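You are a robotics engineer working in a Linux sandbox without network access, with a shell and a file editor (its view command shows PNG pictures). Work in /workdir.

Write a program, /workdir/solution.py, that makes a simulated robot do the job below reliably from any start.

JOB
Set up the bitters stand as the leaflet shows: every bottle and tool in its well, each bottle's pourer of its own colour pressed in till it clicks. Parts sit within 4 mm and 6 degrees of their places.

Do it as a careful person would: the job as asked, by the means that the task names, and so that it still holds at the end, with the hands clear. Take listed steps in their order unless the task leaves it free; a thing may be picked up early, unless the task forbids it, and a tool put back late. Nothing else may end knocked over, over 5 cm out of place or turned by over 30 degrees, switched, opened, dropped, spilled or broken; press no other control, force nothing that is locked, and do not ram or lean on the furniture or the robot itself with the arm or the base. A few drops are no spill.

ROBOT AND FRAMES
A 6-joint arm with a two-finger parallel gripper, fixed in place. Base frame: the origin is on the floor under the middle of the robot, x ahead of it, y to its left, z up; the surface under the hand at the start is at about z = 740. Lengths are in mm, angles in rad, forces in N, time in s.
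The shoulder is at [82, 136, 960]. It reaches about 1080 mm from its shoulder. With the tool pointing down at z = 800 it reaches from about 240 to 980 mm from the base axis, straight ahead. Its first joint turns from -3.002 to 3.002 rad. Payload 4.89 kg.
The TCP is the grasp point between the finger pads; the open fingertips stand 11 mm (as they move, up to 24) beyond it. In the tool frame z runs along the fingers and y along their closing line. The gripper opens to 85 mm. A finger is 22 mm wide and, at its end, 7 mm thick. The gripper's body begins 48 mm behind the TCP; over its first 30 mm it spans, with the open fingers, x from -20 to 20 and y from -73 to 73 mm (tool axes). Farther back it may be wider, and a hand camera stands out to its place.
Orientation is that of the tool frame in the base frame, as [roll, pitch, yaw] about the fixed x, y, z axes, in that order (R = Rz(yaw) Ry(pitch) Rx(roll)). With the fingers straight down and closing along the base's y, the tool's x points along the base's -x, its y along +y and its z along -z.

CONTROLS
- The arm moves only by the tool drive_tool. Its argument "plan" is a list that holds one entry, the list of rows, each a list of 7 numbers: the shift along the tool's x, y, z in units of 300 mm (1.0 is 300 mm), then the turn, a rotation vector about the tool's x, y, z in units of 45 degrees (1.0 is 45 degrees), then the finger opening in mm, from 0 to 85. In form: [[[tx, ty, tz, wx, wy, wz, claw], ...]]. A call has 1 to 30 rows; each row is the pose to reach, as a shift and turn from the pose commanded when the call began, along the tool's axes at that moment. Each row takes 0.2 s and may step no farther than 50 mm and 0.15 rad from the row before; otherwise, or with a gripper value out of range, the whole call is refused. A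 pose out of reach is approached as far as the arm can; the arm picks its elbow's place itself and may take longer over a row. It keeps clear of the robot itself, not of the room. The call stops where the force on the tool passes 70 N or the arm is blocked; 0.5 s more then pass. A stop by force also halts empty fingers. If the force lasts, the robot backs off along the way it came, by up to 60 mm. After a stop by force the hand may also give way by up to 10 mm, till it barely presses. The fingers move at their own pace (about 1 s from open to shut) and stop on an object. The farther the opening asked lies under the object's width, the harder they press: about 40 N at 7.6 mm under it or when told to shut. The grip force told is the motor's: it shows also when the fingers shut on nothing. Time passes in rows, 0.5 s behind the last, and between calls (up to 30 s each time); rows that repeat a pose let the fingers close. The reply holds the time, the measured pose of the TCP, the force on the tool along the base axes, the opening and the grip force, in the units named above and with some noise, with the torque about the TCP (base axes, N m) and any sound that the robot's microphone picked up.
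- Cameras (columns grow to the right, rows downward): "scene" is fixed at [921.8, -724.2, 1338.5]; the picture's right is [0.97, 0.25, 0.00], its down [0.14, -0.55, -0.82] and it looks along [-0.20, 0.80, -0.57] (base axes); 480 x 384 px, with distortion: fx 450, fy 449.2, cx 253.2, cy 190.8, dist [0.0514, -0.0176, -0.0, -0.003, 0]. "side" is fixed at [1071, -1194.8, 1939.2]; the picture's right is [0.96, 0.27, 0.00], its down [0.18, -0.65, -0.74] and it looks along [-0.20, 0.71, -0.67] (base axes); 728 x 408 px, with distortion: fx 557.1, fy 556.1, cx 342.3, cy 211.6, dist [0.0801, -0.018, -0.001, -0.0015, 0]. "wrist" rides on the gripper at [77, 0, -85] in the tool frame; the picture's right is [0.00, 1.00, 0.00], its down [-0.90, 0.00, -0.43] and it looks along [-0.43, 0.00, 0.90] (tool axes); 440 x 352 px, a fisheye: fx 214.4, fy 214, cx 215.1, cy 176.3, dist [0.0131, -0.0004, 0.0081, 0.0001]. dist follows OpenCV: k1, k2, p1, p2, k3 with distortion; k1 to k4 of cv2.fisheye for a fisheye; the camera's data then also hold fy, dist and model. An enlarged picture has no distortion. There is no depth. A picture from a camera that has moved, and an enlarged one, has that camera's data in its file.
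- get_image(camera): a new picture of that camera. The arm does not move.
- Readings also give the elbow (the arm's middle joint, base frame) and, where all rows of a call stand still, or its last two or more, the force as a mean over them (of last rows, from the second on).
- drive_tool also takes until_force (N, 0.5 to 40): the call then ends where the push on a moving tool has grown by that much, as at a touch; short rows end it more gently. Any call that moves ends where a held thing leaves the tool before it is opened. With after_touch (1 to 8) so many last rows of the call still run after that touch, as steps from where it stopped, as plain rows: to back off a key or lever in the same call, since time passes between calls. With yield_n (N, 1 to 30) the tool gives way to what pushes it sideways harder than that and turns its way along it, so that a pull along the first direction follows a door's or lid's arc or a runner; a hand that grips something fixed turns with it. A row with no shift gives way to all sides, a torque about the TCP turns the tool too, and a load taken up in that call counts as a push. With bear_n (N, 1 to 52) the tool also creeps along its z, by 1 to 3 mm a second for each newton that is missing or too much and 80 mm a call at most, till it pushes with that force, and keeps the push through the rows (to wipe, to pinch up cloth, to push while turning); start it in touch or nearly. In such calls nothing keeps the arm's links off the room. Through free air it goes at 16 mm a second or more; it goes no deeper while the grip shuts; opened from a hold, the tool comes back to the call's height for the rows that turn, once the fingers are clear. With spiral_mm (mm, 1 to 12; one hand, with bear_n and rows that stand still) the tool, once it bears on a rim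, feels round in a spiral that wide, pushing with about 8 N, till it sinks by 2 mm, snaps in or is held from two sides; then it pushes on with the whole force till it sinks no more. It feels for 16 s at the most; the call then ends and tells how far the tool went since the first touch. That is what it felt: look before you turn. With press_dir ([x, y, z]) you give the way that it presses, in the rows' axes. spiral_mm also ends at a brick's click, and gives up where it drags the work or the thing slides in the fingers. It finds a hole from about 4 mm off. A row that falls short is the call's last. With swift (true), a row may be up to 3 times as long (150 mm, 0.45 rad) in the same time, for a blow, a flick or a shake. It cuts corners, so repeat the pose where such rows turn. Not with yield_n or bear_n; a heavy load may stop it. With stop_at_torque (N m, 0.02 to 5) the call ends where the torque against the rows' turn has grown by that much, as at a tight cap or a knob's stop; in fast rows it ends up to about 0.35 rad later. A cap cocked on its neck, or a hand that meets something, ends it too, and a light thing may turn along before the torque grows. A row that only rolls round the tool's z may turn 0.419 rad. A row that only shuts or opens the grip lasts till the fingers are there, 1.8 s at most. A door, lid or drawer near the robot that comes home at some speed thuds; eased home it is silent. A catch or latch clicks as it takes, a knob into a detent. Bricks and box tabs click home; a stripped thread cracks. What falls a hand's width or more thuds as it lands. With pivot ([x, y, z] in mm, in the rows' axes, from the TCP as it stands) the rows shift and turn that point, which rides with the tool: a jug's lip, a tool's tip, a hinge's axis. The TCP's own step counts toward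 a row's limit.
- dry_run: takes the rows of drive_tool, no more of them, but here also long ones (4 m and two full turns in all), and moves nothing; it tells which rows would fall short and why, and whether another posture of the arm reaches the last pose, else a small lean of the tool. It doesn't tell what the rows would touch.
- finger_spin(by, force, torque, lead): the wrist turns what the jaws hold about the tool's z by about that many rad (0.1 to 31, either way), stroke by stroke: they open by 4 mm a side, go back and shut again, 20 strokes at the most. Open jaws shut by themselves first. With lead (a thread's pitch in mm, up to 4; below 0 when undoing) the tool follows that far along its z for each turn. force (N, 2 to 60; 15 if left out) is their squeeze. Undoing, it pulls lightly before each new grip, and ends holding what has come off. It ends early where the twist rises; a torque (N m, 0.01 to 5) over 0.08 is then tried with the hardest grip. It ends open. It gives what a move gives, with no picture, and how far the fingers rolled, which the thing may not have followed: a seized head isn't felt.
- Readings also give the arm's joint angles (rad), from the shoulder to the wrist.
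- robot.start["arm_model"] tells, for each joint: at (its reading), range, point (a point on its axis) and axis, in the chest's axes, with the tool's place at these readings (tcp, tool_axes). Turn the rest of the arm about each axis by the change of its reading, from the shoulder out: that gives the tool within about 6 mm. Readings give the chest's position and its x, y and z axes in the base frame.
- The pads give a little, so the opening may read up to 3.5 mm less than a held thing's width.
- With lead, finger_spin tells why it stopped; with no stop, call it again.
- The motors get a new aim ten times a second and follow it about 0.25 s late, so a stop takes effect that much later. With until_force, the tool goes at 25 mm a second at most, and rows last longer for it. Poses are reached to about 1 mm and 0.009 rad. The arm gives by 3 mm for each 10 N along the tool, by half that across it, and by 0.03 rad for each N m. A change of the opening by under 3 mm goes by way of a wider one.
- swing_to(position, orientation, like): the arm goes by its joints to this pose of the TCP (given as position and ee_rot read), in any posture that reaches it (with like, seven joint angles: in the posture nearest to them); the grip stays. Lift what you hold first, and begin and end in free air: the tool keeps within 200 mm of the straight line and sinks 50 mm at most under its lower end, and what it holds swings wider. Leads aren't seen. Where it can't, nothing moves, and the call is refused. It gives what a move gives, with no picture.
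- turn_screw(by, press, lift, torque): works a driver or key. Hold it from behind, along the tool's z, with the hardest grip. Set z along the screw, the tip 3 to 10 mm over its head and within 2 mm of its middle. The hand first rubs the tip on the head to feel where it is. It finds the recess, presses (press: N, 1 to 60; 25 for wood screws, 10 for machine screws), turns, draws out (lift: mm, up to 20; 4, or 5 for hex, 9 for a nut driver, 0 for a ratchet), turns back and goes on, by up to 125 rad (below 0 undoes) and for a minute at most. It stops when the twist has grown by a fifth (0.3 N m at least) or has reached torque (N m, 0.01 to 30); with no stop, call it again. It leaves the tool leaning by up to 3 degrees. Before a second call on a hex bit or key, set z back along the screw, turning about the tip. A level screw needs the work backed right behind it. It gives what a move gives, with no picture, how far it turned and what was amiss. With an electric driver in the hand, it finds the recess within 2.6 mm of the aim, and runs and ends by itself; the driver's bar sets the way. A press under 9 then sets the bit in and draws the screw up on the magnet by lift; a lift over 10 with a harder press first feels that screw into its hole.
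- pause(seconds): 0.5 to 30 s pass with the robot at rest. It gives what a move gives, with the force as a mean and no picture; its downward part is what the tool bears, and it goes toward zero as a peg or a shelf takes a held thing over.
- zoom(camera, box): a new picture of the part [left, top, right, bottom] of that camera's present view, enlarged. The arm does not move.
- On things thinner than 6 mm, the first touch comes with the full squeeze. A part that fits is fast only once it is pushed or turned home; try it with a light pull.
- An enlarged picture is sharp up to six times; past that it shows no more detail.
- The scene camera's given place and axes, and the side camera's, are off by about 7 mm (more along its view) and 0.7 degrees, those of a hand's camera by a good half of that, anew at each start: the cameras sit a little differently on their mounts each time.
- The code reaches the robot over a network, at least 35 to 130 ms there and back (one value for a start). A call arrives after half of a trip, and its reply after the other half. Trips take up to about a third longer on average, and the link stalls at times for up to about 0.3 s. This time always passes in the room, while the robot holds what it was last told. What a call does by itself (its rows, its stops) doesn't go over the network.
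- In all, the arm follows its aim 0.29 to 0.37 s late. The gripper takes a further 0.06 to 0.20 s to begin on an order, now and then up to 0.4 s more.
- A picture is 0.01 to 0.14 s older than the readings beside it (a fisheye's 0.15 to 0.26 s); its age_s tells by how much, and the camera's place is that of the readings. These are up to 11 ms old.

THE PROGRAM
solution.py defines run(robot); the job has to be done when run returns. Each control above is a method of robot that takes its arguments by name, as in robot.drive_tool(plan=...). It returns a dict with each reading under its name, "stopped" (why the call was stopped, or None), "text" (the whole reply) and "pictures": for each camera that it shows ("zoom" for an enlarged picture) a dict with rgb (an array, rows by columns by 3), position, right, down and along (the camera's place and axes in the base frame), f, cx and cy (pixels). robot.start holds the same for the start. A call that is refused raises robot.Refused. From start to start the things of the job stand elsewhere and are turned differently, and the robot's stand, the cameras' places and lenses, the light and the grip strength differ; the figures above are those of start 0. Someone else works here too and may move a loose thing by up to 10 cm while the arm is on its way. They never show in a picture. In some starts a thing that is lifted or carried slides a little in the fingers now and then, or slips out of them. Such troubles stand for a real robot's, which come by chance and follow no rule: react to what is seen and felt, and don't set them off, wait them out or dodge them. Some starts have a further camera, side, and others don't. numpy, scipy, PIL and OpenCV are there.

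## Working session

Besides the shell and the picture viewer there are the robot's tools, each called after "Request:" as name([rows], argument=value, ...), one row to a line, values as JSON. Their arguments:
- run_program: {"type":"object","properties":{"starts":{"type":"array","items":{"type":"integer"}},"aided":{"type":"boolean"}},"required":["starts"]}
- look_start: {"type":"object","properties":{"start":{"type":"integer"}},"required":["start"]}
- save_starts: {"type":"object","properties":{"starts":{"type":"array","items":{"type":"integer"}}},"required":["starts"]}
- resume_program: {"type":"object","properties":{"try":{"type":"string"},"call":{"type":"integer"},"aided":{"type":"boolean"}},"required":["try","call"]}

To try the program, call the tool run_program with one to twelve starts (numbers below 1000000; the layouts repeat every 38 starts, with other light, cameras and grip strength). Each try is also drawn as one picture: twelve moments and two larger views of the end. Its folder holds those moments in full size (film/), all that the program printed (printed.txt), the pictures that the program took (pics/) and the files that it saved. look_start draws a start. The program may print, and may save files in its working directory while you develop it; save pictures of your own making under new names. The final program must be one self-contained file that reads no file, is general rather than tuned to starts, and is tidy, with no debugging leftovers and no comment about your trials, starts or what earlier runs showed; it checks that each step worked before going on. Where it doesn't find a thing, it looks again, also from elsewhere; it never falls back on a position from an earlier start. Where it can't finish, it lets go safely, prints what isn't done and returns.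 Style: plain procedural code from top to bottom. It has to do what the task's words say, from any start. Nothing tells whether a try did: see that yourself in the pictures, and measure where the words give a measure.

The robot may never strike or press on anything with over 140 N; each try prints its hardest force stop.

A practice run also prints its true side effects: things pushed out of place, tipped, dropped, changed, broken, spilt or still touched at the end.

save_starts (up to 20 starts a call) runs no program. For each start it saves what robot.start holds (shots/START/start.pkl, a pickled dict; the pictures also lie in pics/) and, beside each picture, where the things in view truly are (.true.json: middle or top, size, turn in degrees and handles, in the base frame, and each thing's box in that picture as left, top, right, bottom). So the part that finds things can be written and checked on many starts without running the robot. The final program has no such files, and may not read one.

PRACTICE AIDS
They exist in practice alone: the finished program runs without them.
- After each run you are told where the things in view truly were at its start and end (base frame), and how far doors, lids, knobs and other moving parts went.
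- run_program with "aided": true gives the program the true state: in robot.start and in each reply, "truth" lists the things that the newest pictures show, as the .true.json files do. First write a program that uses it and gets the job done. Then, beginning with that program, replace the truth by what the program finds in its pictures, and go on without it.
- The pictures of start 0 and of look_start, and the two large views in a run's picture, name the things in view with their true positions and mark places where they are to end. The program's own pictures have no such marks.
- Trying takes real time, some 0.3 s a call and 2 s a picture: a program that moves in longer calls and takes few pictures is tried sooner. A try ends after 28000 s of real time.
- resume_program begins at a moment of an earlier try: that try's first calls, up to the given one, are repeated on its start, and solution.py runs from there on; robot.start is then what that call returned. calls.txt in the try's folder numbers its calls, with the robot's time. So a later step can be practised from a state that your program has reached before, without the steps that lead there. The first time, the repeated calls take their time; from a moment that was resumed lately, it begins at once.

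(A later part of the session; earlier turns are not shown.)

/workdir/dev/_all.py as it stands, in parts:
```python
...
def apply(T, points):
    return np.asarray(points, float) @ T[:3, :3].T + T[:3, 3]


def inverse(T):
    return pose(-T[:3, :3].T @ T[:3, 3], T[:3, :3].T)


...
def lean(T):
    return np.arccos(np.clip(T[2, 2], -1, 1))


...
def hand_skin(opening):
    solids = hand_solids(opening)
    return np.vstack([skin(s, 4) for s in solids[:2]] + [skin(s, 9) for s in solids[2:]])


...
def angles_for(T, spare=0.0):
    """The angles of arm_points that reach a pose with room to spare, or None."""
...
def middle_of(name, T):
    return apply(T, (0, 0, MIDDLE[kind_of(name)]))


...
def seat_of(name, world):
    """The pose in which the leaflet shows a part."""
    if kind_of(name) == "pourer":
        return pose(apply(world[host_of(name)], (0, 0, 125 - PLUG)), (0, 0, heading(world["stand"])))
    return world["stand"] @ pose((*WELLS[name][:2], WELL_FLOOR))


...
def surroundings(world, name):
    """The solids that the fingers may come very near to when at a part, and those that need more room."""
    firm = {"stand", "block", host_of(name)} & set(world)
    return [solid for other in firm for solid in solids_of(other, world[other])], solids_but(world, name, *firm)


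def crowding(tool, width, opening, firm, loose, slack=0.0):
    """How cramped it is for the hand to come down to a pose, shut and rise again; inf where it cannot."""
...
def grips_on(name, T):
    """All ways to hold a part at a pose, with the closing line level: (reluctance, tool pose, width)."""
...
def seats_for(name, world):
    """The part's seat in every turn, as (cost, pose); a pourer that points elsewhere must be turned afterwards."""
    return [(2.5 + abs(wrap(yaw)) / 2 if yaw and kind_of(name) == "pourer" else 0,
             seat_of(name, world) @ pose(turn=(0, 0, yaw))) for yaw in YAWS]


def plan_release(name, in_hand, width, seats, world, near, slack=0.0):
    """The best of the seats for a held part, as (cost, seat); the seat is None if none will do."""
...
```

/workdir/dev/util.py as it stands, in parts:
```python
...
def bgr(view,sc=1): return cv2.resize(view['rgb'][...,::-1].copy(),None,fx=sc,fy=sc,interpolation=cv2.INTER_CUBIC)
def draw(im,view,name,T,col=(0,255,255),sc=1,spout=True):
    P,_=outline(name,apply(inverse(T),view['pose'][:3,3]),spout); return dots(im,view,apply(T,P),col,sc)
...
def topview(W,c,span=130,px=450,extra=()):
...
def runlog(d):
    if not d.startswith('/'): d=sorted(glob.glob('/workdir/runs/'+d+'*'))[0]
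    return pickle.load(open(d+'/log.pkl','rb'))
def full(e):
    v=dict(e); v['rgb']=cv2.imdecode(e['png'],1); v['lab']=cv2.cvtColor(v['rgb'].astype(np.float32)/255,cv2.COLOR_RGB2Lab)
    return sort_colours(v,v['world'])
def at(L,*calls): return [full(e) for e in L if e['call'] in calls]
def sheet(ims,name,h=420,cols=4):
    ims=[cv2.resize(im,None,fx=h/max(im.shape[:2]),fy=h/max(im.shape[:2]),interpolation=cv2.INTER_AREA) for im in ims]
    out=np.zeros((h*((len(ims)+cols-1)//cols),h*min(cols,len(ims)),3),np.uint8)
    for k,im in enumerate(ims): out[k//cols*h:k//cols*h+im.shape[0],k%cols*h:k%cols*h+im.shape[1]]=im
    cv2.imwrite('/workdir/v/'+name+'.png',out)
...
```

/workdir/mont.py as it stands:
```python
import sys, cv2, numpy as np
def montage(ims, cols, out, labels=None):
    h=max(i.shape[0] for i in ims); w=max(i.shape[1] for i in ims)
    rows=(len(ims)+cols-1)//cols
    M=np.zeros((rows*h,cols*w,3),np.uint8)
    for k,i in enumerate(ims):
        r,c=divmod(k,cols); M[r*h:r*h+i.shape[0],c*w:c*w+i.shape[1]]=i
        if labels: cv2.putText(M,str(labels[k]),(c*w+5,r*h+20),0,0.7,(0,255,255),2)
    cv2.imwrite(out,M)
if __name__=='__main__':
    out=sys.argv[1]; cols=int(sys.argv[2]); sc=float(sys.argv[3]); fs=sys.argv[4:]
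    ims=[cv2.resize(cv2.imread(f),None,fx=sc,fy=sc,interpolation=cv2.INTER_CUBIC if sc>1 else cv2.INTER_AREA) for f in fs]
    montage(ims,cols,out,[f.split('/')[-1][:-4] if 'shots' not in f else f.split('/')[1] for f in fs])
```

```bash
cd /workdir/dev && cat > t21.py <<'E'
from util import *
L=runlog('015_start712'); e=[e for e in L if e['call']==403][0]; W=dict(e['world']); n='muddler'
print(e['truth'][n]); print(W[n], lean(W[n]))
ims=[topview(W,middle_of(n,W[n]),200)]
for v in at(L,371,403): ims.append(draw(bgr(v),v,n,W[n]))
firm,loose=surroundings(W,n)
for cost,tool,w in grips_on(n,W[n]):
    print(w,f"{cost:.1f} tilt {180-np.degrees(lean(tool)):.0f} slant {180-np.degrees(lean(seat_of(n,W)@inverse(W[n])@tool)):.0f}",angles_for(tool,1) is not None,round(apply(tool,hand_skin(w))[:,2].min(),1),round(crowding(tool,w,w+11,firm,loose),1),round(plan_release(n,inverse(tool)@W[n],w,seats_for(n,W),W,tool)[0],1))
L=runlog('015_start516'); e=L[-1]; print(e['truth']['mister'])
es=[e for e in L if 'model' not in e and e['camera']=='wrist' and 'mister' in e['truth'] and e['truth']['mister']['tilt']>0]
for e in es[:3]: v=full(e); ims.append(draw(bgr(v),v,'mister',e['world']['mister']))
sheet(ims,'a',h=450,cols=3)
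E
python3 t21.py; cd ..; python3 odd.py 015_start516 | cut -c1-140 | awk '/FALL mister/{c=16} c>0{print; c--}'
```

```text
{'name': 'wooden muddler', 'centre': [822.0, -338.0, 752.0], 'size': [24.0, 24.0, 137.0], 'yaw': 67.0, 'tilt': 91, 'foot_top_z': [734.0, 770.0]}
[[  -0.16    0.34    0.93  758.12]
 [  -0.35    0.86   -0.38 -311.9 ]
 [  -0.92   -0.38   -0.02  754.62]
 [   0.      0.      0.      1.  ]] 1.5930700298940887
21 0.8 tilt 52 slant 143 False 735.9 inf inf
21 0.8 tilt 52 slant 40 False 735.9 inf 0.0
21 0.6 tilt 43 slant 134 True 735.7 inf inf
21 0.6 tilt 43 slant 48 False 735.7 inf 0.0
21 0.4 tilt 34 slant 126 True 735.9 inf inf
21 0.4 tilt 34 slant 57 False 735.9 inf 0.0
21 0.2 tilt 26 slant 117 True 736.4 inf inf
21 0.2 tilt 26 slant 65 False 736.4 inf 0.0
21 0.1 tilt 17 slant 108 True 737.3 inf inf
21 0.1 tilt 17 slant 74 False 737.3 inf 0.7
21 0.0 tilt 9 slant 100 True 738.5 inf inf
21 0.0 tilt 9 slant 83 False 738.5 inf inf
21 0.0 tilt 0 slant 91 True 740.0 inf inf
21 0.0 tilt 0 slant 91 True 740.0 inf inf
21 0.1 tilt 9 slant 83 False 738.5 inf inf
21 0.1 tilt 9 slant 100 True 738.5 inf inf
21 0.2 tilt 17 slant 74 False 737.3 inf 0.0
21 0.2 tilt 17 slant 108 True 737.3 inf inf
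21 0.3 tilt 26 slant 65 False 736.4 inf 0.0
21 0.3 tilt 26 slant 117 True 736.4 inf inf
21 0.5 tilt 34 slant 57 False 735.9 inf 0.0
21 0.5 tilt 34 slant 126 True 735.9 inf inf
21 0.8 tilt 43 slant 48 False 735.7 inf 0.3
21 0.8 tilt 43 slant 134 True 735.7 inf inf
21 1.1 tilt 52 slant 40 False 735.9 inf 0.0
21 1.1 tilt 52 slant 143 True 735.9 inf inf
19 3.8 tilt 52 slant 40 False 742.4 inf 0.0
19 3.6 tilt 43 slant 48 False 743.1 inf 0.0
19 3.4 tilt 34 slant 126 True 744.1 inf inf
19 3.4 tilt 34 slant 57 False 744.1 inf 0.0
19 3.2 tilt 26 slant 117 True 745.3 inf inf
19 3.2 tilt 26 slant 65 False 745.3 inf 0.0
19 3.1 tilt 17 slant 108 True 746.7 inf inf
19 3.1 tilt 17 slant 74 False 746.7 inf inf
19 3.0 tilt 9 slant 100 True 748.2 inf inf
19 3.0 tilt 9 slant 83 True 748.2 inf inf
19 3.0 tilt 0 slant 91 True 749.8 inf inf
19 3.0 tilt 0 slant 91 True 749.8 inf inf
19 3.1 tilt 9 slant 83 True 748.2 inf inf
19 3.1 tilt 9 slant 100 True 748.2 inf inf
19 3.2 tilt 17 slant 74 False 746.7 inf inf
19 3.2 tilt 17 slant 108 True 746.7 inf inf
19 3.3 tilt 26 slant 65 False 745.3 inf 0.0
19 3.3 tilt 26 slant 117 True 745.3 inf inf
19 3.5 tilt 34 slant 57 False 744.1 inf 0.0
19 3.5 tilt 34 slant 126 True 744.1 inf inf
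19 3.8 tilt 43 slant 48 False 743.1 inf 0.0
19 4.1 tilt 52 slant 40 False 742.4 inf 0.0
{'name': 'citrus mister', 'centre': [533.0, -65.0, 774.0], 'size': [32.0, 32.0, 102.0], 'yaw': -12.0, 'tilt': 120, 'foot_top_z': [730.0, 818.0]}
[590] LETTING FALL mister 0.75 0.3 [572. 9. 853.]
[595] search_again > ['mister']
[606] check_parts ['mister']
 0.35 mister [556.7 -56.2 799.8] lean 87.1 yaw 126 err [35.2 58.4 28.4] tilt 120
[610] measure 1v 0.20 mister [569.8 -57.7 786.2] lean 83.9 yaw 88 err [39.4 58. 17.7] tilt 120
[614] measure 2v 0.20 mister [556.6 -60. 791.3] lean 82.6 yaw 18 err [39.8 52.9 23.9] tilt 120
[618] measure 3v 0.13 mister [572.2 -59.7 795.2] lean 87.5 yaw 89 err [42.5 56.1 23.4] tilt 120
[621] measure 3v 0.11 mister [543.2 -60.9 802.7] lean 96.4 yaw -177 err [35.4 48.1 23.1] tilt 120
[621] search_again > ['mister']
 0.14 mister [556.7 -56.2 799.8] lean 87.1 yaw 126 err [35.2 58.4 28.4] tilt 120
[636] measure 1v 0.19 mister [569. -56.5 783.3] lean 82.0 yaw 88 err [38.8 58.9 16.4] tilt 120
[640] measure 2v 0.13 mister [574.1 -57.2 801.6] lean 91.8 yaw -95 err [43.4 58.7 26. ] tilt 120
[644] measure 3v 0.17 mister [564.4 64.6 780. ] yaw 0 err [31.4 129.6 57. ] tilt 120
[647] measure 3v 0.16 mister [558.4 -68.8 777.8] lean 80.8 yaw 161 err [31.1 46.2 11.9] tilt 120
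[647] search_again > ['mister']
 0.17 mister [556.7 -56.2 799.8] lean 87.1 yaw 126 err [35.2 58.4 28.4] tilt 120
```

View /workdir/v/a.png

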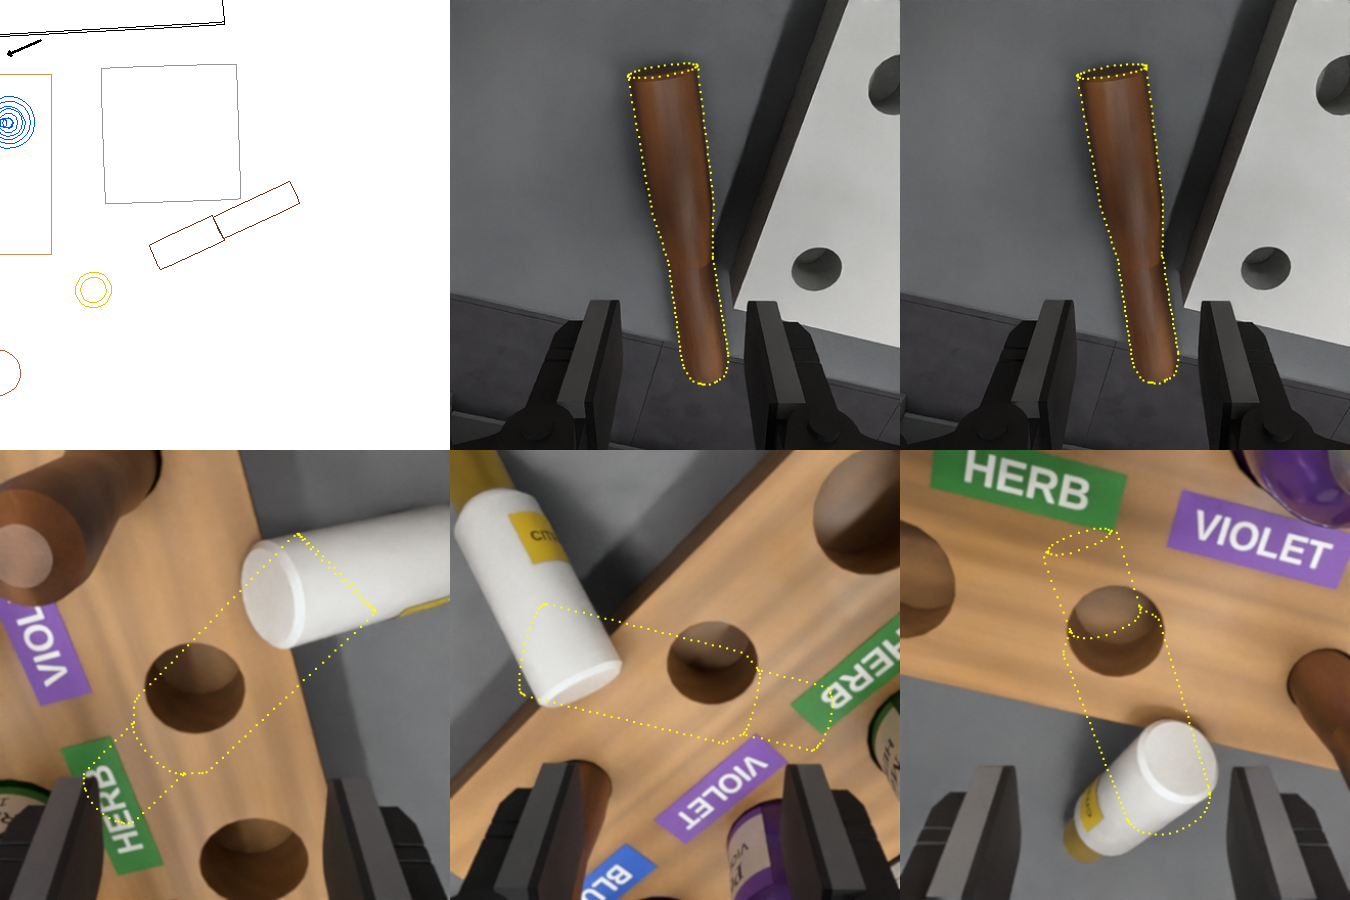

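```bash
cd /workdir && ls && wc -l src/* && cat mk.sh && cat src/a_geometry.py src/b_camera.py
```

```text
dev
mk.sh
mont.py
odd.py
pics
runs
shots
solution.py
src
start0
tr.sh
v
  292 src/a_geometry.py
   39 src/b_camera.py
  253 src/c_colours.py
  304 src/d_edges.py
  236 src/e_motion.py
  155 src/f_plans.py
  511 src/g_job.py
 1790 total
#!/bin/bash
cd /workdir; cat src/[a-y]_*.py dev/aid.py > solution.py; python3 -c "import ast;ast.parse(open('solution.py').read())"; date
"""Sets up the bitters stand in the leaflet's order: bottles, pourers, tools.

Lengths are in mm and angles in rad. A pose is a 4 x 4 matrix in the base frame. A part's own frame
has its origin in the middle of its foot and z along its axis; a pourer's spout bends towards -x.
"""
import contextlib
import functools
import itertools

import cv2
import numpy as np
from scipy import ndimage
from scipy.spatial import ConvexHull
from scipy.spatial.transform import Rotation

# ---------------------------------------------------------------- the kit

TABLE = 740.0
UP = np.array([0.0, 0.0, 1.0])
COLOURS = ("orange", "green", "purple", "blue")
TOOLS = ("thimble", "mister", "muddler")
PARTS = [c + " bottle" for c in COLOURS] + [c + " pourer" for c in COLOURS] + list(TOOLS)
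ORDER = PARTS[:8] + ["muddler", "mister", "thimble"]  # the leaflet's steps

STAND_HEIGHT, WELL_FLOOR, BLOCK_HEIGHT, PLUG = 40.0, 8.0, 27.0, 18.0
WELLS = {"orange bottle": (-117, 38, 24), "green bottle": (-39, 38, 24), "purple bottle": (39, 38, 24),
         "blue bottle": (117, 38, 24), "thimble": (-78, -45, 21), "mister": (0, -45, 17),
         "muddler": (78, -45, 13)}  # x, y and radius in the stand's frame

# The outer profile of each round part as (height, radius), and the heights of its sharp rims.
PROFILE = {
    "bottle": [(0, 22.5), (2, 22.9), (78, 22.9), (86, 21.6), (93, 19), (104, 12.6), (125, 12.5)],
    "pourer": [(0, 6.9), (5, 8.7), (18.2, 8.9), (18.3, 14.9), (29, 15), (31, 9)],
    "thimble": [(0, 19.8), (76, 19.8), (77, 19.3)],
    "mister": [(0, 15.6), (2, 16), (70, 16), (76, 11.4), (100.5, 11.4), (102, 9.6)],
    "muddler": [(0, 12), (50, 12), (74, 9.1), (126, 10.6), (133, 9), (137, 5.2)],
}
RIMS = {"bottle": (0, 104, 125), "pourer": (0, 18.3, 29), "thimble": (0, 77), "mister": (0, 76, 102),
        "muddler": (0, 137)}
MIDDLE = {"bottle": 50, "pourer": 23.5, "thimble": 38.5, "mister": 90, "muddler": 68.5}  # of the coloured piece
SPOUT = np.array([(0, 30, 4.8), (0, 46.5, 4.2), (-3.7, 57, 3.2), (-9, 64.4, 2.65)])  # x, z, radius

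# The same parts as stacked cylinders (bottom, top, radius), for clearance and for lines of sight.
STACK = {
    "bottle": [(0, 87, 23), (87, 100, 19), (100, 125, 12.5)],
    "pourer": [(0, 18, 8.7), (18, 29, 15)],
    "thimble": [(0, 77, 20)],
    "mister": [(0, 75, 16), (75, 102, 11.4)],
    "muddler": [(0, 62, 12), (62, 137, 10.5)],
}


# ---------------------------------------------------------------- poses and solids

def kind_of(name):
    return name.split()[-1]


def unit(v):
    v = np.asarray(v, float)
    return v / (np.linalg.norm(v, axis=-1, keepdims=True) + 1e-12)


def wrap(angle):
    return (angle + np.pi) % (2 * np.pi) - np.pi


def pose(place=(0, 0, 0), turn=(0, 0, 0)):
    """A pose from a place and a rotation matrix or rotation vector."""
    T = np.eye(4)
    T[:3, :3] = turn if np.ndim(turn) == 2 else Rotation.from_rotvec(turn).as_matrix()
    T[:3, 3] = place
    return T


def shifted(T, by):
    return pose(T[:3, 3] + by, T[:3, :3])


def apply(T, points):
    return np.asarray(points, float) @ T[:3, :3].T + T[:3, 3]


def inverse(T):
    return pose(-T[:3, :3].T @ T[:3, 3], T[:3, :3].T)


def heading(T):
    return np.arctan2(T[1, 0], T[0, 0])


def lean(T):
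    return np.arccos(np.clip(T[2, 2], -1, 1))


def turn_between(a, b):
    """The shortest rotation vector that takes the direction a to b."""
    normal = np.cross(a, b)
    size = np.linalg.norm(normal)
    return (normal / size if size > 1e-9 else np.array([1.0, 0, 0])) * np.arctan2(size, np.dot(a, b))


def box(middle, half, turn=(0, 0, 0)):
    return "box", pose(middle, turn), np.array(half, float)


def rod(a, b, radius):
    a, b = np.array(a, float), np.array(b, float)
    half = np.array([radius, radius, np.linalg.norm(b - a) / 2])
    return "rod", pose((a + b) / 2, turn_between(UP, unit(b - a))), half


def moved(T, solids):
    return [(shape, T @ own, half) for shape, own, half in solids]


def solids_of(name, T):
    kind = kind_of(name)
    if kind == "stand":
        own = [box((0, 0, STAND_HEIGHT / 2), (155, 80, STAND_HEIGHT / 2))]
    elif kind == "block":
        own = [box((0, 0, BLOCK_HEIGHT / 2), (60, 60, BLOCK_HEIGHT / 2))]
    elif kind == "leaflet":
        own = [box((0, -26, 132), (210, 2.5, 150), (-0.49, 0, 0)), box((0, 0, 1.5), (210, 96.5, 1.5))]
    else:
        own = [rod((0, 0, low), (0, 0, high), radius) for low, high, radius in STACK[kind]]
        if kind == "pourer":
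            own += [rod((a[0], 0, a[1]), (b[0], 0, b[1]), a[2]) for a, b in zip(SPOUT, SPOUT[1:])]
    return moved(T, own)


def solids_but(world, *left_out):
    return [s for name, T in world.items() if name not in left_out for s in solids_of(name, T)]


def distance(solid, points):
    """How far each point is outside the solid (below 0: inside)."""
    shape, T, half = solid
    p = np.abs((points - T[:3, 3]) @ T[:3, :3])
    q = p - half if shape == "box" else np.stack([np.hypot(p[:, 0], p[:, 1]) - half[0], p[:, 2] - half[2]], 1)
    return np.sqrt((np.maximum(q, 0) ** 2).sum(1)) + np.minimum(q.max(1), 0)


def first_hit(solids, eye, points):
    """Where the sight line to each point first meets a solid: 0 at the eye, 1 at the point, inf if never."""
    first, lines = np.full(len(points), np.inf), points - eye
    ways = unit(lines)
    for shape, T, half in solids:
        to = T[:3, 3] - eye
        near = np.flatnonzero(ways @ to > np.sqrt(to @ to - half @ half) if to @ to > half @ half else first > 0)
        if not len(near):
            continue
        o, d = -to @ T[:3, :3], lines[near] @ T[:3, :3] + 1e-9
        middle, spread = -o / d, np.abs(half / d)
        enter, leave = (middle - spread).max(1), (middle + spread).min(1)
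        if shape == "rod":
            a, b = d[:, 0] ** 2 + d[:, 1] ** 2, d[:, :2] @ o[:2]
            root = np.sqrt(np.maximum(b * b - a * (o[:2] @ o[:2] - half[0] ** 2), 0))
            enter, leave = np.maximum(enter, (-b - root) / a), np.minimum(leave, (-b + root) / a)
        first[near] = np.where((enter < leave) & (enter > 0), np.minimum(first[near], enter), first[near])
    return first


def skin(solid, spacing):
    """Points on the surface of a solid."""
    shape, T, half = solid
    steps = [np.linspace(-h, h, int(np.ceil(2 * h / spacing)) + 1) for h in half]
    if shape == "box":
        p = np.stack(np.meshgrid(*steps), -1).reshape(-1, 3)
        return apply(T, p[(np.abs(p) > half - 1e-6).any(1)])
    rings = [(half[0], z) for z in steps[2]]
    rings += [(r, z) for r in np.arange(half[0] - spacing, 0, -spacing) for z in (-half[2], half[2])]
    p = [(r * np.cos(a), r * np.sin(a), z) for r, z in rings
         for a in np.linspace(0, 2 * np.pi, max(8, int(2 * np.pi * r / spacing)), endpoint=False)]
    return apply(T, p)


# ---------------------------------------------------------------- the hand

def tip_reach(opening):
    """How far the fingertips stand beyond the TCP: their links swing on an arc."""
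    return np.sqrt(57.5 ** 2 - (opening / 2 - 5.7) ** 2) - 33


def hand_solids(opening):
    """The gripper with its camera, in the tool frame; the two pads come first."""
    tip, y = tip_reach(opening), opening / 2
    swing = np.arctan2(37, 44) - np.arcsin((y - 5.7) / 57.5)
    knuckle, heel = np.array([y + 7.5, tip - 44.5]), np.array([y + 25.5, tip - 51])
    crank = np.array([30.6, -83.5]) + 31.7 * np.array([np.cos(swing - 0.12), np.sin(swing - 0.12)])
    links = [((y + 8, tip - 24), knuckle, 11, 5), (knuckle, heel, 13.5, 6), (heel, crank, 13.5, 6),
             ((13.2, -77.5), knuckle, 19.5, 6), ((30.6, -83.5), crank, 12, 6)]
    solids = [box((0, side * (y + 3.75), tip - 18.75), (11, 3.75, 18.75)) for side in (-1, 1)]
    for side in (-1, 1):
        for a, b, width, thick in links:
            a, b = np.array([0, side * a[0], a[1]]), np.array([0, side * b[0], b[1]])
            half = (width, thick, np.linalg.norm(b - a) / 2 + thick * 0.8)
            solids.append(box((a + b) / 2, half, turn_between(UP, unit(b - a))))
    return solids + [box((0, 0, -80), (22, 38, 16)), rod((0, 0, -88), (0, 0, -150), 39),
                     box((-39, 0, -97), (12, 18, 19)), rod((30, 0, -115), (80, 0, -100), 8),
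                     box((83, 0, -98), (13, 13, 12), (0, -0.445, 0))]


@functools.cache
def hand_skin(opening):
    solids = hand_solids(opening)
    return np.vstack([skin(s, 4) for s in solids[:2]] + [skin(s, 9) for s in solids[2:]])


def tool_pose(place, yaw, tilt=0.0):
    """Fingers down and closing level, the camera on the side of yaw; tilt swings the body to that side."""
    c, s = np.cos(yaw), np.sin(yaw)
    return pose(place, np.array([[c, s, 0], [s, -c, 0], [0, 0, -1]])) @ pose(turn=(0, -tilt, 0))


# ---------------------------------------------------------------- the arm

SHOULDER = np.array([60.0, 0.0, 960.0])
UPPER_ARM, FOREARM, SIDE_STEP, WRIST_STEP, HAND = 425.0, 392.0, 134.0, 100.0, 242.1


def arm_points(q):
    """Elbow, the two wrist centres, the arm's side direction and the tool's pose for the angles
    (base, shoulder, elbow, slope of the wrist link, wrist, roll)."""
    out, side = np.array([np.cos(q[0]), np.sin(q[0]), 0]), np.array([-np.sin(q[0]), np.cos(q[0]), 0])
    elbow = SHOULDER + SIDE_STEP * side + UPPER_ARM * (np.sin(q[1]) * out + np.cos(q[1]) * UP)
    inner = elbow + FOREARM * (np.sin(q[1] + q[2]) * out + np.cos(q[1] + q[2]) * UP)
    link = np.cos(q[3]) * out + np.sin(q[3]) * UP
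    outer = inner + WRIST_STEP * link
    z = np.cos(q[4]) * side + np.sin(q[4]) * np.cross(side, link)
    x = -np.cos(q[5]) * link - np.sin(q[5]) * np.cross(z, link)
    return elbow, inner, outer, side, pose(outer + HAND * z, np.c_[x, np.cross(z, x), z])


def angles_for(T, spare=0.0):
    """The angles of arm_points that reach a pose with room to spare, or None."""
    x, z = T[:3, 0], T[:3, 2]
    outer = T[:3, 3] - HAND * z - SHOULDER
    if np.hypot(outer[0], outer[1]) < 200 + 40 * spare:
        return None
    base = np.arctan2(outer[1], outer[0]) - np.arcsin(SIDE_STEP / np.hypot(outer[0], outer[1]))
    out, side = np.array([np.cos(base), np.sin(base), 0]), np.array([-np.sin(base), np.cos(base), 0])
    link = unit(np.cross(z, side))
    inner = outer - WRIST_STEP * link
    r, h = inner @ out, inner[2]
    bend = np.arccos(np.clip((r * r + h * h - UPPER_ARM ** 2 - FOREARM ** 2) / (2 * UPPER_ARM * FOREARM), -1, 1))
    shoulder = np.arctan2(r, h) - np.arctan2(FOREARM * np.sin(bend), UPPER_ARM + FOREARM * np.cos(bend))
    q = np.array([base, shoulder, bend, np.arctan2(link[2], link @ out), np.arccos(z @ side),
                  np.arctan2(np.cross(x, link) @ z, -link @ x)])
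    fits = (0.15 + 0.15 * spare < bend < 2.6 - 0.1 * spare and abs(q[3]) < 1.4 - 0.1 * spare
            and abs(q[4] - np.pi / 2) < 1.2 - 0.1 * spare and abs(q[5]) < 3.04 - 0.06 * spare)
    return q if fits else None


def roll_at(T):
    q = angles_for(T)
    return 0.0 if q is None else q[5]


def arm_solids(q):
    elbow, inner, outer, side, T = arm_points(q)
    link, z = unit(outer - inner), T[:3, 2]
    return [rod(outer - 60 * z, outer + 95 * z, 45), rod(inner - 60 * link, outer, 45),
            rod(inner - 190 * side, inner, 45), rod(elbow - 127 * side, inner - 127 * side, 50),
            rod(SHOULDER + SIDE_STEP * side, elbow, 62)]


def clearance(T, points, solids, limit=40.0, table=True):
    """The least distance, up to limit, between points that ride with the tool and the solids or the table."""
    points = apply(T, points)
    low, high = points.min(0), points.max(0)
    least = min(limit, low[2] - TABLE + 6) if table else limit
    for solid in solids:
        span = np.abs(solid[1][:3, :3]) @ solid[2] + least
        near = (np.abs(points - solid[1][:3, 3]) < span).all(1) if (
            (solid[1][:3, 3] - span < high) & (solid[1][:3, 3] + span > low)).all() else None
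        if near is not None and near.any():
            least = min(least, distance(solid, points[near]).min())
        if least < 0:
            break
    return least


def arm_is_clear(q, solids):
    """Whether the wrist and forearm keep well off the solids and the table."""
    for _, T, half in arm_solids(q)[:4]:
        spine = T[:3, 3] + np.linspace(-1, 1, int(half[2] / 12))[:, None] * (half[2] - 15) * T[:3, 2]
        if spine[:, 2].min() < TABLE + half[0] + 20:
            return False
        if clearance(np.eye(4), spine, solids, half[0] + 20) < half[0] + 18:
            return False
    return True


# ---------------------------------------------------------------- cameras

def camera_pose(picture):
    """The pose that the robot gives for a picture's camera: x right, y down, z along its view."""
    u, _, v = np.linalg.svd(np.array([picture["right"], picture["down"], picture["along"]]).T)
    return pose(picture["position"], u @ v)


def project(view, points):
    """The pixels of points in a view; points behind the camera land far outside of it."""
    T = view["pose"]
    p = (np.asarray(points, float) - T[:3, 3]) @ T[:3, :3]
    a = p[..., :2] / np.maximum(p[..., 2:], 1e-3)
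    r = np.linalg.norm(a, axis=-1, keepdims=True) + 1e-9
    if view.get("model") == "fisheye":
        t, k = np.arctan(r), view["dist"]
        a = a / r * t * (1 + k[0] * t ** 2 + k[1] * t ** 4 + k[2] * t ** 6 + k[3] * t ** 8)
    elif view.get("model"):
        k, s = view["dist"], np.minimum(r, 1.2) ** 2
        x, y = np.clip(a[..., :1], -2, 2), np.clip(a[..., 1:], -2, 2)
        a = a * (1 + k[0] * s + k[1] * s * s) + np.concatenate(
            [2 * k[2] * x * y + k[3] * (s + 2 * x * x), k[2] * (s + 2 * y * y) + 2 * k[3] * x * y], -1)
    pixels = a * [view["f"], view.get("fy", view["f"])] + [view["cx"], view["cy"]]
    return np.where(p[..., 2:] > 1, np.clip(pixels, -1e4, 1e4), -1e4)


def in_frame(view, pixels, border=2):
    rows, columns = view["rgb"].shape[:2]
    return ((pixels >= border) & (pixels <= [columns - 1 - border, rows - 1 - border])).all(-1)


def sample(image, pixels):
    """The image's values at an array of pixels."""
    flat = pixels.reshape(-1, 2).astype(np.float32)
    padded = np.vstack([flat, np.zeros((256 - len(flat) % 256, 2), np.float32)]).reshape(-1, 256, 2)
    values = cv2.remap(image, padded, None, cv2.INTER_LINEAR)
    return values.reshape(-1, *image.shape[2:])[:len(flat)].reshape(pixels.shape[:-1] + image.shape[2:])
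```

```bash
cd /workdir && cat src/c_colours.py
```

```text
# ---------------------------------------------------------------- finding things by colour

HUES = {"orange": (4, 25, 0.3), "vivid": (4, 27, 0.68), "wood": (25, 64, 0.17), "gold": (37, 58, 0.42),
        "green": (70, 140, 0.2), "blue": (207, 240, 0.24), "purple": (252, 296, 0.2)}  # degrees, least saturation
SHADES = tuple(HUES) + ("white", "black", "any")


def ramp(values, low, high):
    return np.clip((values - low) / (high - low), 0, 1)


def grid(xs, ys, z):
    return np.stack(np.meshgrid(xs, ys, [z], indexing="ij"), -1).reshape(-1, 3).astype(float)


def in_sight(view, points, solids):
    """The points' pixels, and which of them the view shows."""
    pixels = project(view, points)
    seen = in_frame(view, pixels)
    if view.get("model") == "fisheye":
        seen &= np.linalg.norm(pixels - [view["cx"], view["cy"]], axis=1) < 1.05 * view["f"]
    seen[seen] = first_hit(solids + view["robot"], view["pose"][:3, 3], points[seen]) > 0.995
    return pixels, seen


def table_grey(view, world):
    """The bare table's colour in a view, which is the reference for its cast and brightness."""
    tones = view["rgb"][::6, ::6].reshape(-1, 3)
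    if "stand" in world:
        points = apply(world["stand"], grid(np.arange(-400, 400, 7), np.arange(-260, 260, 7), 0.5))
        points = points[np.min([distance(solids_of(name, T)[0], points) for name, T in world.items()], 0) < 70]
        pixels, seen = in_sight(view, points, solids_but(world))
        if seen.sum() > 40:
            tones = sample(view["rgb"], pixels[seen])
        elif view.get("usual grey") is not None:
            return view["usual grey"]
    tones = tones[tones.min(1) >= min(25, np.median(tones.min(1)))] + 1.0
    cast = np.median(tones / tones[:, 1:2], 0)
    plain = np.abs(tones / tones[:, 1:2] - cast).max(1)
    return np.clip(cast, 0.8, 1.3) * np.percentile(tones[plain <= np.percentile(plain, 70), 1], 55)


def sort_colours(view, world):
    """Gives the view a map of how much each pixel has of each of SHADES."""
    grey = table_grey(view, world)
    hue, saturation, value = cv2.split(cv2.cvtColor((view["rgb"] / grey).astype(np.float32), cv2.COLOR_RGB2HSV))
    burnt = ramp(view["rgb"][..., 0].astype(np.float32), 235, 252)
    hue -= burnt * (hue < 120) * (7 + np.maximum(hue - 60, 0))  # where red is burnt out, things look too green
    maps = [ramp(hue, low - 2, low + 2) * ramp(-hue, -high - 2, -high + 2) * ramp(saturation - least, -0.07, 0.05)
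            * ramp(value, 0.2, 0.3) for low, high, least in HUES.values()]
    room = np.clip(255 / grey[1] - 1, 0.04, 0.26)
    maps.append(ramp(view["rgb"][..., 1] / grey[1], 1 + 0.35 * room, 1 + 0.85 * room) * ramp(-saturation, -0.24, -0.16))
    view["shades"] = np.stack(maps + [ramp(-value, -0.5, -0.3), np.ones_like(value)], -1).astype(np.float32)
    return view


def shades_at(views, points, solids):
    """The mean of SHADES at each point over the views that show it."""
    total, count = np.zeros((len(points), len(SHADES)), np.float32), np.full(len(points), 0.3)
    for view in views:
        pixels, seen = in_sight(view, points, solids)
        total[seen] += sample(view["shades"], pixels[seen])
        count += seen
    return total / count[:, None]


def marks_of(name):
    """What shows where on a fixed thing: a list of (points in its own frame, shade, weight)."""
    def ring(x, y, z):
        return joined(border(x, y, z, 20))[0]
    if name == "stand":
        labels = [(grid(WELLS[colour + " bottle"][0] + np.arange(-24, 25, 12), (-8, 4), STAND_HEIGHT), colour, 0.2)
                  for colour in COLOURS[1:]]
        return labels + [(ring(147, 72, STAND_HEIGHT), "wood", 0.7), (ring(165, 90, STAND_HEIGHT), "wood", -0.7)]
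    if name == "block":
        return [(np.vstack([ring(54, 54, BLOCK_HEIGHT), ring(15, 15, BLOCK_HEIGHT)]), "white", 1.0),
                (ring(68, 68, BLOCK_HEIGHT), "white", -0.8), (grid((-35, 35), (-35, 35), BLOCK_HEIGHT), "white", -0.3)]
    face = solids_of(name, np.eye(4))[0][1] @ pose((0, -3, 0), (np.pi / 2, 0, 0))
    inside = np.vstack([grid(np.arange(-200, 201, 40), (-142, -120, 125), 0), grid((-200, 200), (-70, 0, 70), 0)])
    outside = np.vstack([grid(np.arange(-200, 201, 40), [162], 0), grid((-222, 222), (-140, -70, 0, 70, 140), 0)])
    return [(apply(face, inside), "white", 1.0), (apply(face, inside), "wood", 0.5), (apply(face, outside), "white", -0.5),
            (grid(np.arange(-200, 201, 40), [-108], 0), "white", -0.6)]


def climb(score, T, moves, rounds=4):
    """Improves a pose by trying the moves (functions of a pose and a step) with ever smaller steps."""
    best = score(T)
    for step in 0.5 ** np.arange(rounds):
        for _ in range(6):
            before = best
            for move in moves:
                for trial in (move(T, step), move(T, -step)):
                    value = score(trial)
                    if value > best:
                        best, T = value, trial
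                        break
            if best == before:
                break
    return best, T


def slide(way):
    return lambda T, step: shifted(T, step * np.array(way, float))


def swivel(turn, height=0.0):
    """A move that turns a thing about a point of its axis; turn is in the base frame."""
    def move(T, step):
        pivot = apply(T, (0, 0, height))
        return pose(pivot, step * np.array(turn, float)) @ pose(-pivot) @ T
    return move


def find_fixed(name, views, solids, middle, span):
    """Yields places of the stand, the block or the leaflet near middle as (score, pose), the likeliest first."""
    marks, cell = marks_of(name), 12.0 if name == "leaflet" else 6.0
    edge = int(max(np.linalg.norm(points[:, :2], axis=1).max() for points, _, _ in marks) / cell) + 2
    steps = np.arange(-int(span / cell) - edge, int(span / cell) + edge + 1) * cell
    size, layers, options = len(steps) - 2 * edge, {}, []
    for z in {round(z) for points, _, _ in marks for z in points[:, 2]}:
        layer = shades_at(views, grid(middle[0] + steps, middle[1] + steps, TABLE + z + 1), solids)
        layers[z] = layer.T.reshape(-1, len(steps), len(steps)).copy()
    for yaw in np.arange(0, 2 * np.pi, 0.09):
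        votes = np.zeros((size, size), np.float32)
        for points, shade, weight in marks:
            for x, y, z in apply(pose(turn=(0, 0, yaw)), points):
                i, j = edge + round(x / cell), edge + round(y / cell)
                votes += layers[round(z)][SHADES.index(shade), i:i + size, j:j + size] * (weight / len(points))
        peaks = np.argwhere(votes == ndimage.maximum_filter(votes, 15))
        for i, j in peaks[np.argsort(-votes[tuple(peaks.T)])[:4]]:
            options.append((votes[i, j], (middle[0] + steps[edge + i], middle[1] + steps[edge + j], TABLE), yaw))
    options.sort(reverse=True)
    while options:
        _, place, yaw = options[0]
        yield climb(lambda T: fixed_score(name, T, views, solids), pose(place, (0, 0, yaw)),
                    [slide((4, 0, 0)), slide((0, 4, 0)), swivel((0, 0, 0.03))], rounds=2)
        options = [(vote, other, turn) for vote, other, turn in options
                   if np.linalg.norm(np.subtract(other, place)) > 60 or name != "block" and abs(wrap(turn - yaw)) > 0.4]


def fixed_score(name, T, views, solids):
    marks = marks_of(name)
    shades = shades_at(views, apply(T, np.vstack([points for points, _, _ in marks])) + UP, solids)
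    pieces = np.split(shades, np.cumsum([len(points) for points, _, _ in marks])[:-1])
    return sum(weight * piece[:, SHADES.index(shade)].mean() for piece, (_, shade, weight) in zip(pieces, marks))


def shades_of(name):
    """The shade of each piece of a part's STACK, and which piece is the telling one."""
    colour = name.split()[0]
    return {"bottle": ([colour, colour], 0), "pourer": (["black", colour], 1), "thimble": (["orange"], 0),
            "mister": (["white", "gold"], 1), "muddler": (["orange", "orange"], 0)}[kind_of(name)]


def middle_of(name, T):
    return apply(T, (0, 0, MIDDLE[kind_of(name)]))


def lookalikes(name, shade, world):
    """The solids of other things that show a shade too."""
    solids = [box((WELLS[colour + " bottle"][0], -2, STAND_HEIGHT), (34, 13, 1)) for colour in COLOURS if colour == shade]
    names = [other for other in world if other != name and (
        other == "leaflet" or (other, shade) == ("block", "white") or other in PARTS and shade in shades_of(other)[0])]
    return moved(world["stand"], solids) + [solid for other in names for solid in solids_of(other, world[other])]


@functools.cache
def rims_of(kind):
    """Points on the two rims of each of a part's cylinders."""
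    ring = np.array([(np.cos(a), np.sin(a), z) for z in (-1, 1) for a in np.arange(16) * np.pi / 8])
    return np.array([apply(T, ring * half) for _, T, half in solids_of(kind, np.eye(4))])


def likeness(name, middle, views, world, size=56):
    """Returns a function that tells, from 0 to 1, how well the part at a pose near middle accounts for the
    colours in the views; it gives NaN where they would hardly show it."""
    (shades, telling), rims = shades_of(name), rims_of(kind_of(name))
    cell = 2 * {"pourer": 38, "thimble": 66, "mister": 110}.get(kind_of(name), 95) / size
    steps = (np.arange(size) - size / 2) * cell
    others, frames, tables = solids_but(world, name), [], []
    alike = {shade: lookalikes(name, shade, world) for shade in shades}
    in_neck = kind_of(name) == "pourer" and middle[2] > TABLE + 110
    for view in views:
        eye = view["pose"][:3, 3]
        facing = pose(eye, turn_between(UP, unit(middle - eye))) @ np.diag([1, 1, np.linalg.norm(middle - eye), 1])
        points = apply(facing, grid(steps, steps, 1))
        pixels, seen = in_sight(view, points, others)
        if seen.sum() < 50:
            continue
        found = dict(zip(SHADES, sample(view["shades"], pixels).T))
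        glare = np.maximum(found["wood"], found["white"])
        table = np.zeros((len(rims) + 1, len(points), 3), np.float32)  # by cylinder: hits, what is due, area
        for piece, shade in enumerate(shades):
            fresh = np.isinf(first_hit(alike[shade], eye, points))
            hit = found[shade] * (0.6 + 0.4 * found["vivid"] if name == "orange bottle" else 1)
            worth = np.where(fresh | in_neck, 1, 0.1)
            due = np.maximum(found[shade], 1 - 0.7 * glare) - (1 - worth) * found[shade]
            weight = 1 if shade == shades[telling] else 0 if in_neck else 0.4
            table[piece] = weight * np.c_[hit * worth, due, np.ones(len(points))]
            if piece == telling:
                clean = shade not in ("orange", "gold") or np.isinf(first_hit(solids_of("stand", world["stand"]), eye, points))
                table[-1, :, 1] = 0.6 * found[shade] * fresh * clean
        frames.append(np.linalg.inv(facing))
        tables.append(table * seen[:, None])
    if not tables:
        return lambda T: np.nan
    frames, tables, heights = np.array(frames), np.concatenate(tables, 1), rims[..., 2].mean(1)
    eyes = np.linalg.inv(frames)[:, :3, 3]

    def score(T):
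        p = apply(T, rims.reshape(-1, 3)) @ frames[:, :3, :3].transpose(0, 2, 1) + frames[:, None, :3, 3]
        corners = (p[..., 1::-1] / p[..., 2:] / cell + size / 2).reshape(len(frames), len(rims), -1, 2)
        corners = np.ascontiguousarray(np.clip(corners, -500, 500) * 16, np.int32)
        labels = np.full((len(frames), size, size), len(rims), np.uint8)
        for label, outlines, level in zip(labels, corners, (eyes - T[:3, 3]) @ T[:3, 2]):
            for piece in np.argsort(-np.abs(heights - level)):
                cv2.fillConvexPoly(label, cv2.convexHull(outlines[piece]), int(piece), shift=4)
        hits, due, area = tables[labels.ravel(), np.arange(labels.size)].sum(0)
        return hits / max(due, 0.4 * area) if area > 60 else np.nan
    return score


def floor_under(world, place):
    """The height of the stand, the block or the table at a place."""
    for name, height in (("stand", STAND_HEIGHT), ("block", BLOCK_HEIGHT)):
        if name in world and distance(solids_of(name, world[name])[0], np.array([[*place[:2], TABLE + 9]]))[0] < 0:
            return TABLE + height
    return TABLE


def standing(name, place, world, yaw=0.0):
    """The pose of a part that stands at a place: on whatever is there, or in the hole or neck that is there."""
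    sockets = [(apply(world["stand"], (x, y, WELL_FLOOR)), radius - STACK[kind_of(name)][0][2] + 5)
               for x, y, radius in WELLS.values() if radius > STACK[kind_of(name)][0][2]]
    if kind_of(name) == "pourer":
        sockets = [(apply(T, (0, 0, 125 - PLUG)), 7) for other, T in world.items()
                   if kind_of(other) == "bottle" and lean(T) < 0.1] + sockets
        if "block" in world:
            sockets += [(hole, 9) for hole in apply(world["block"], grid((-35, 35), (-35, 35), BLOCK_HEIGHT - PLUG))]
    heights = [socket[2] for socket, reach in sockets if np.linalg.norm(socket[:2] - place[:2]) < reach]
    return pose((place[0], place[1], (heights + [floor_under(world, place)])[0]), (0, 0, yaw))


def fallen(name, place, world):
    """Poses of a part that lies or leans with its middle over a place."""
    kind = kind_of(name)
    widest = max(radius for _, _, radius in STACK[kind])
    rests = [(0.65, 22), (1.17, 16), (1.75, 15)] if kind == "pourer" else [(np.pi / 2, widest)]
    return [pose((place[0], place[1], floor_under(world, place) + height), (0, 0, yaw))
            @ pose(turn=(0, tilt, 0)) @ pose((0, 0, -MIDDLE[kind]))
            for tilt, height in rests for yaw in np.arange(0, 2 * np.pi, np.pi / 6)]
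```

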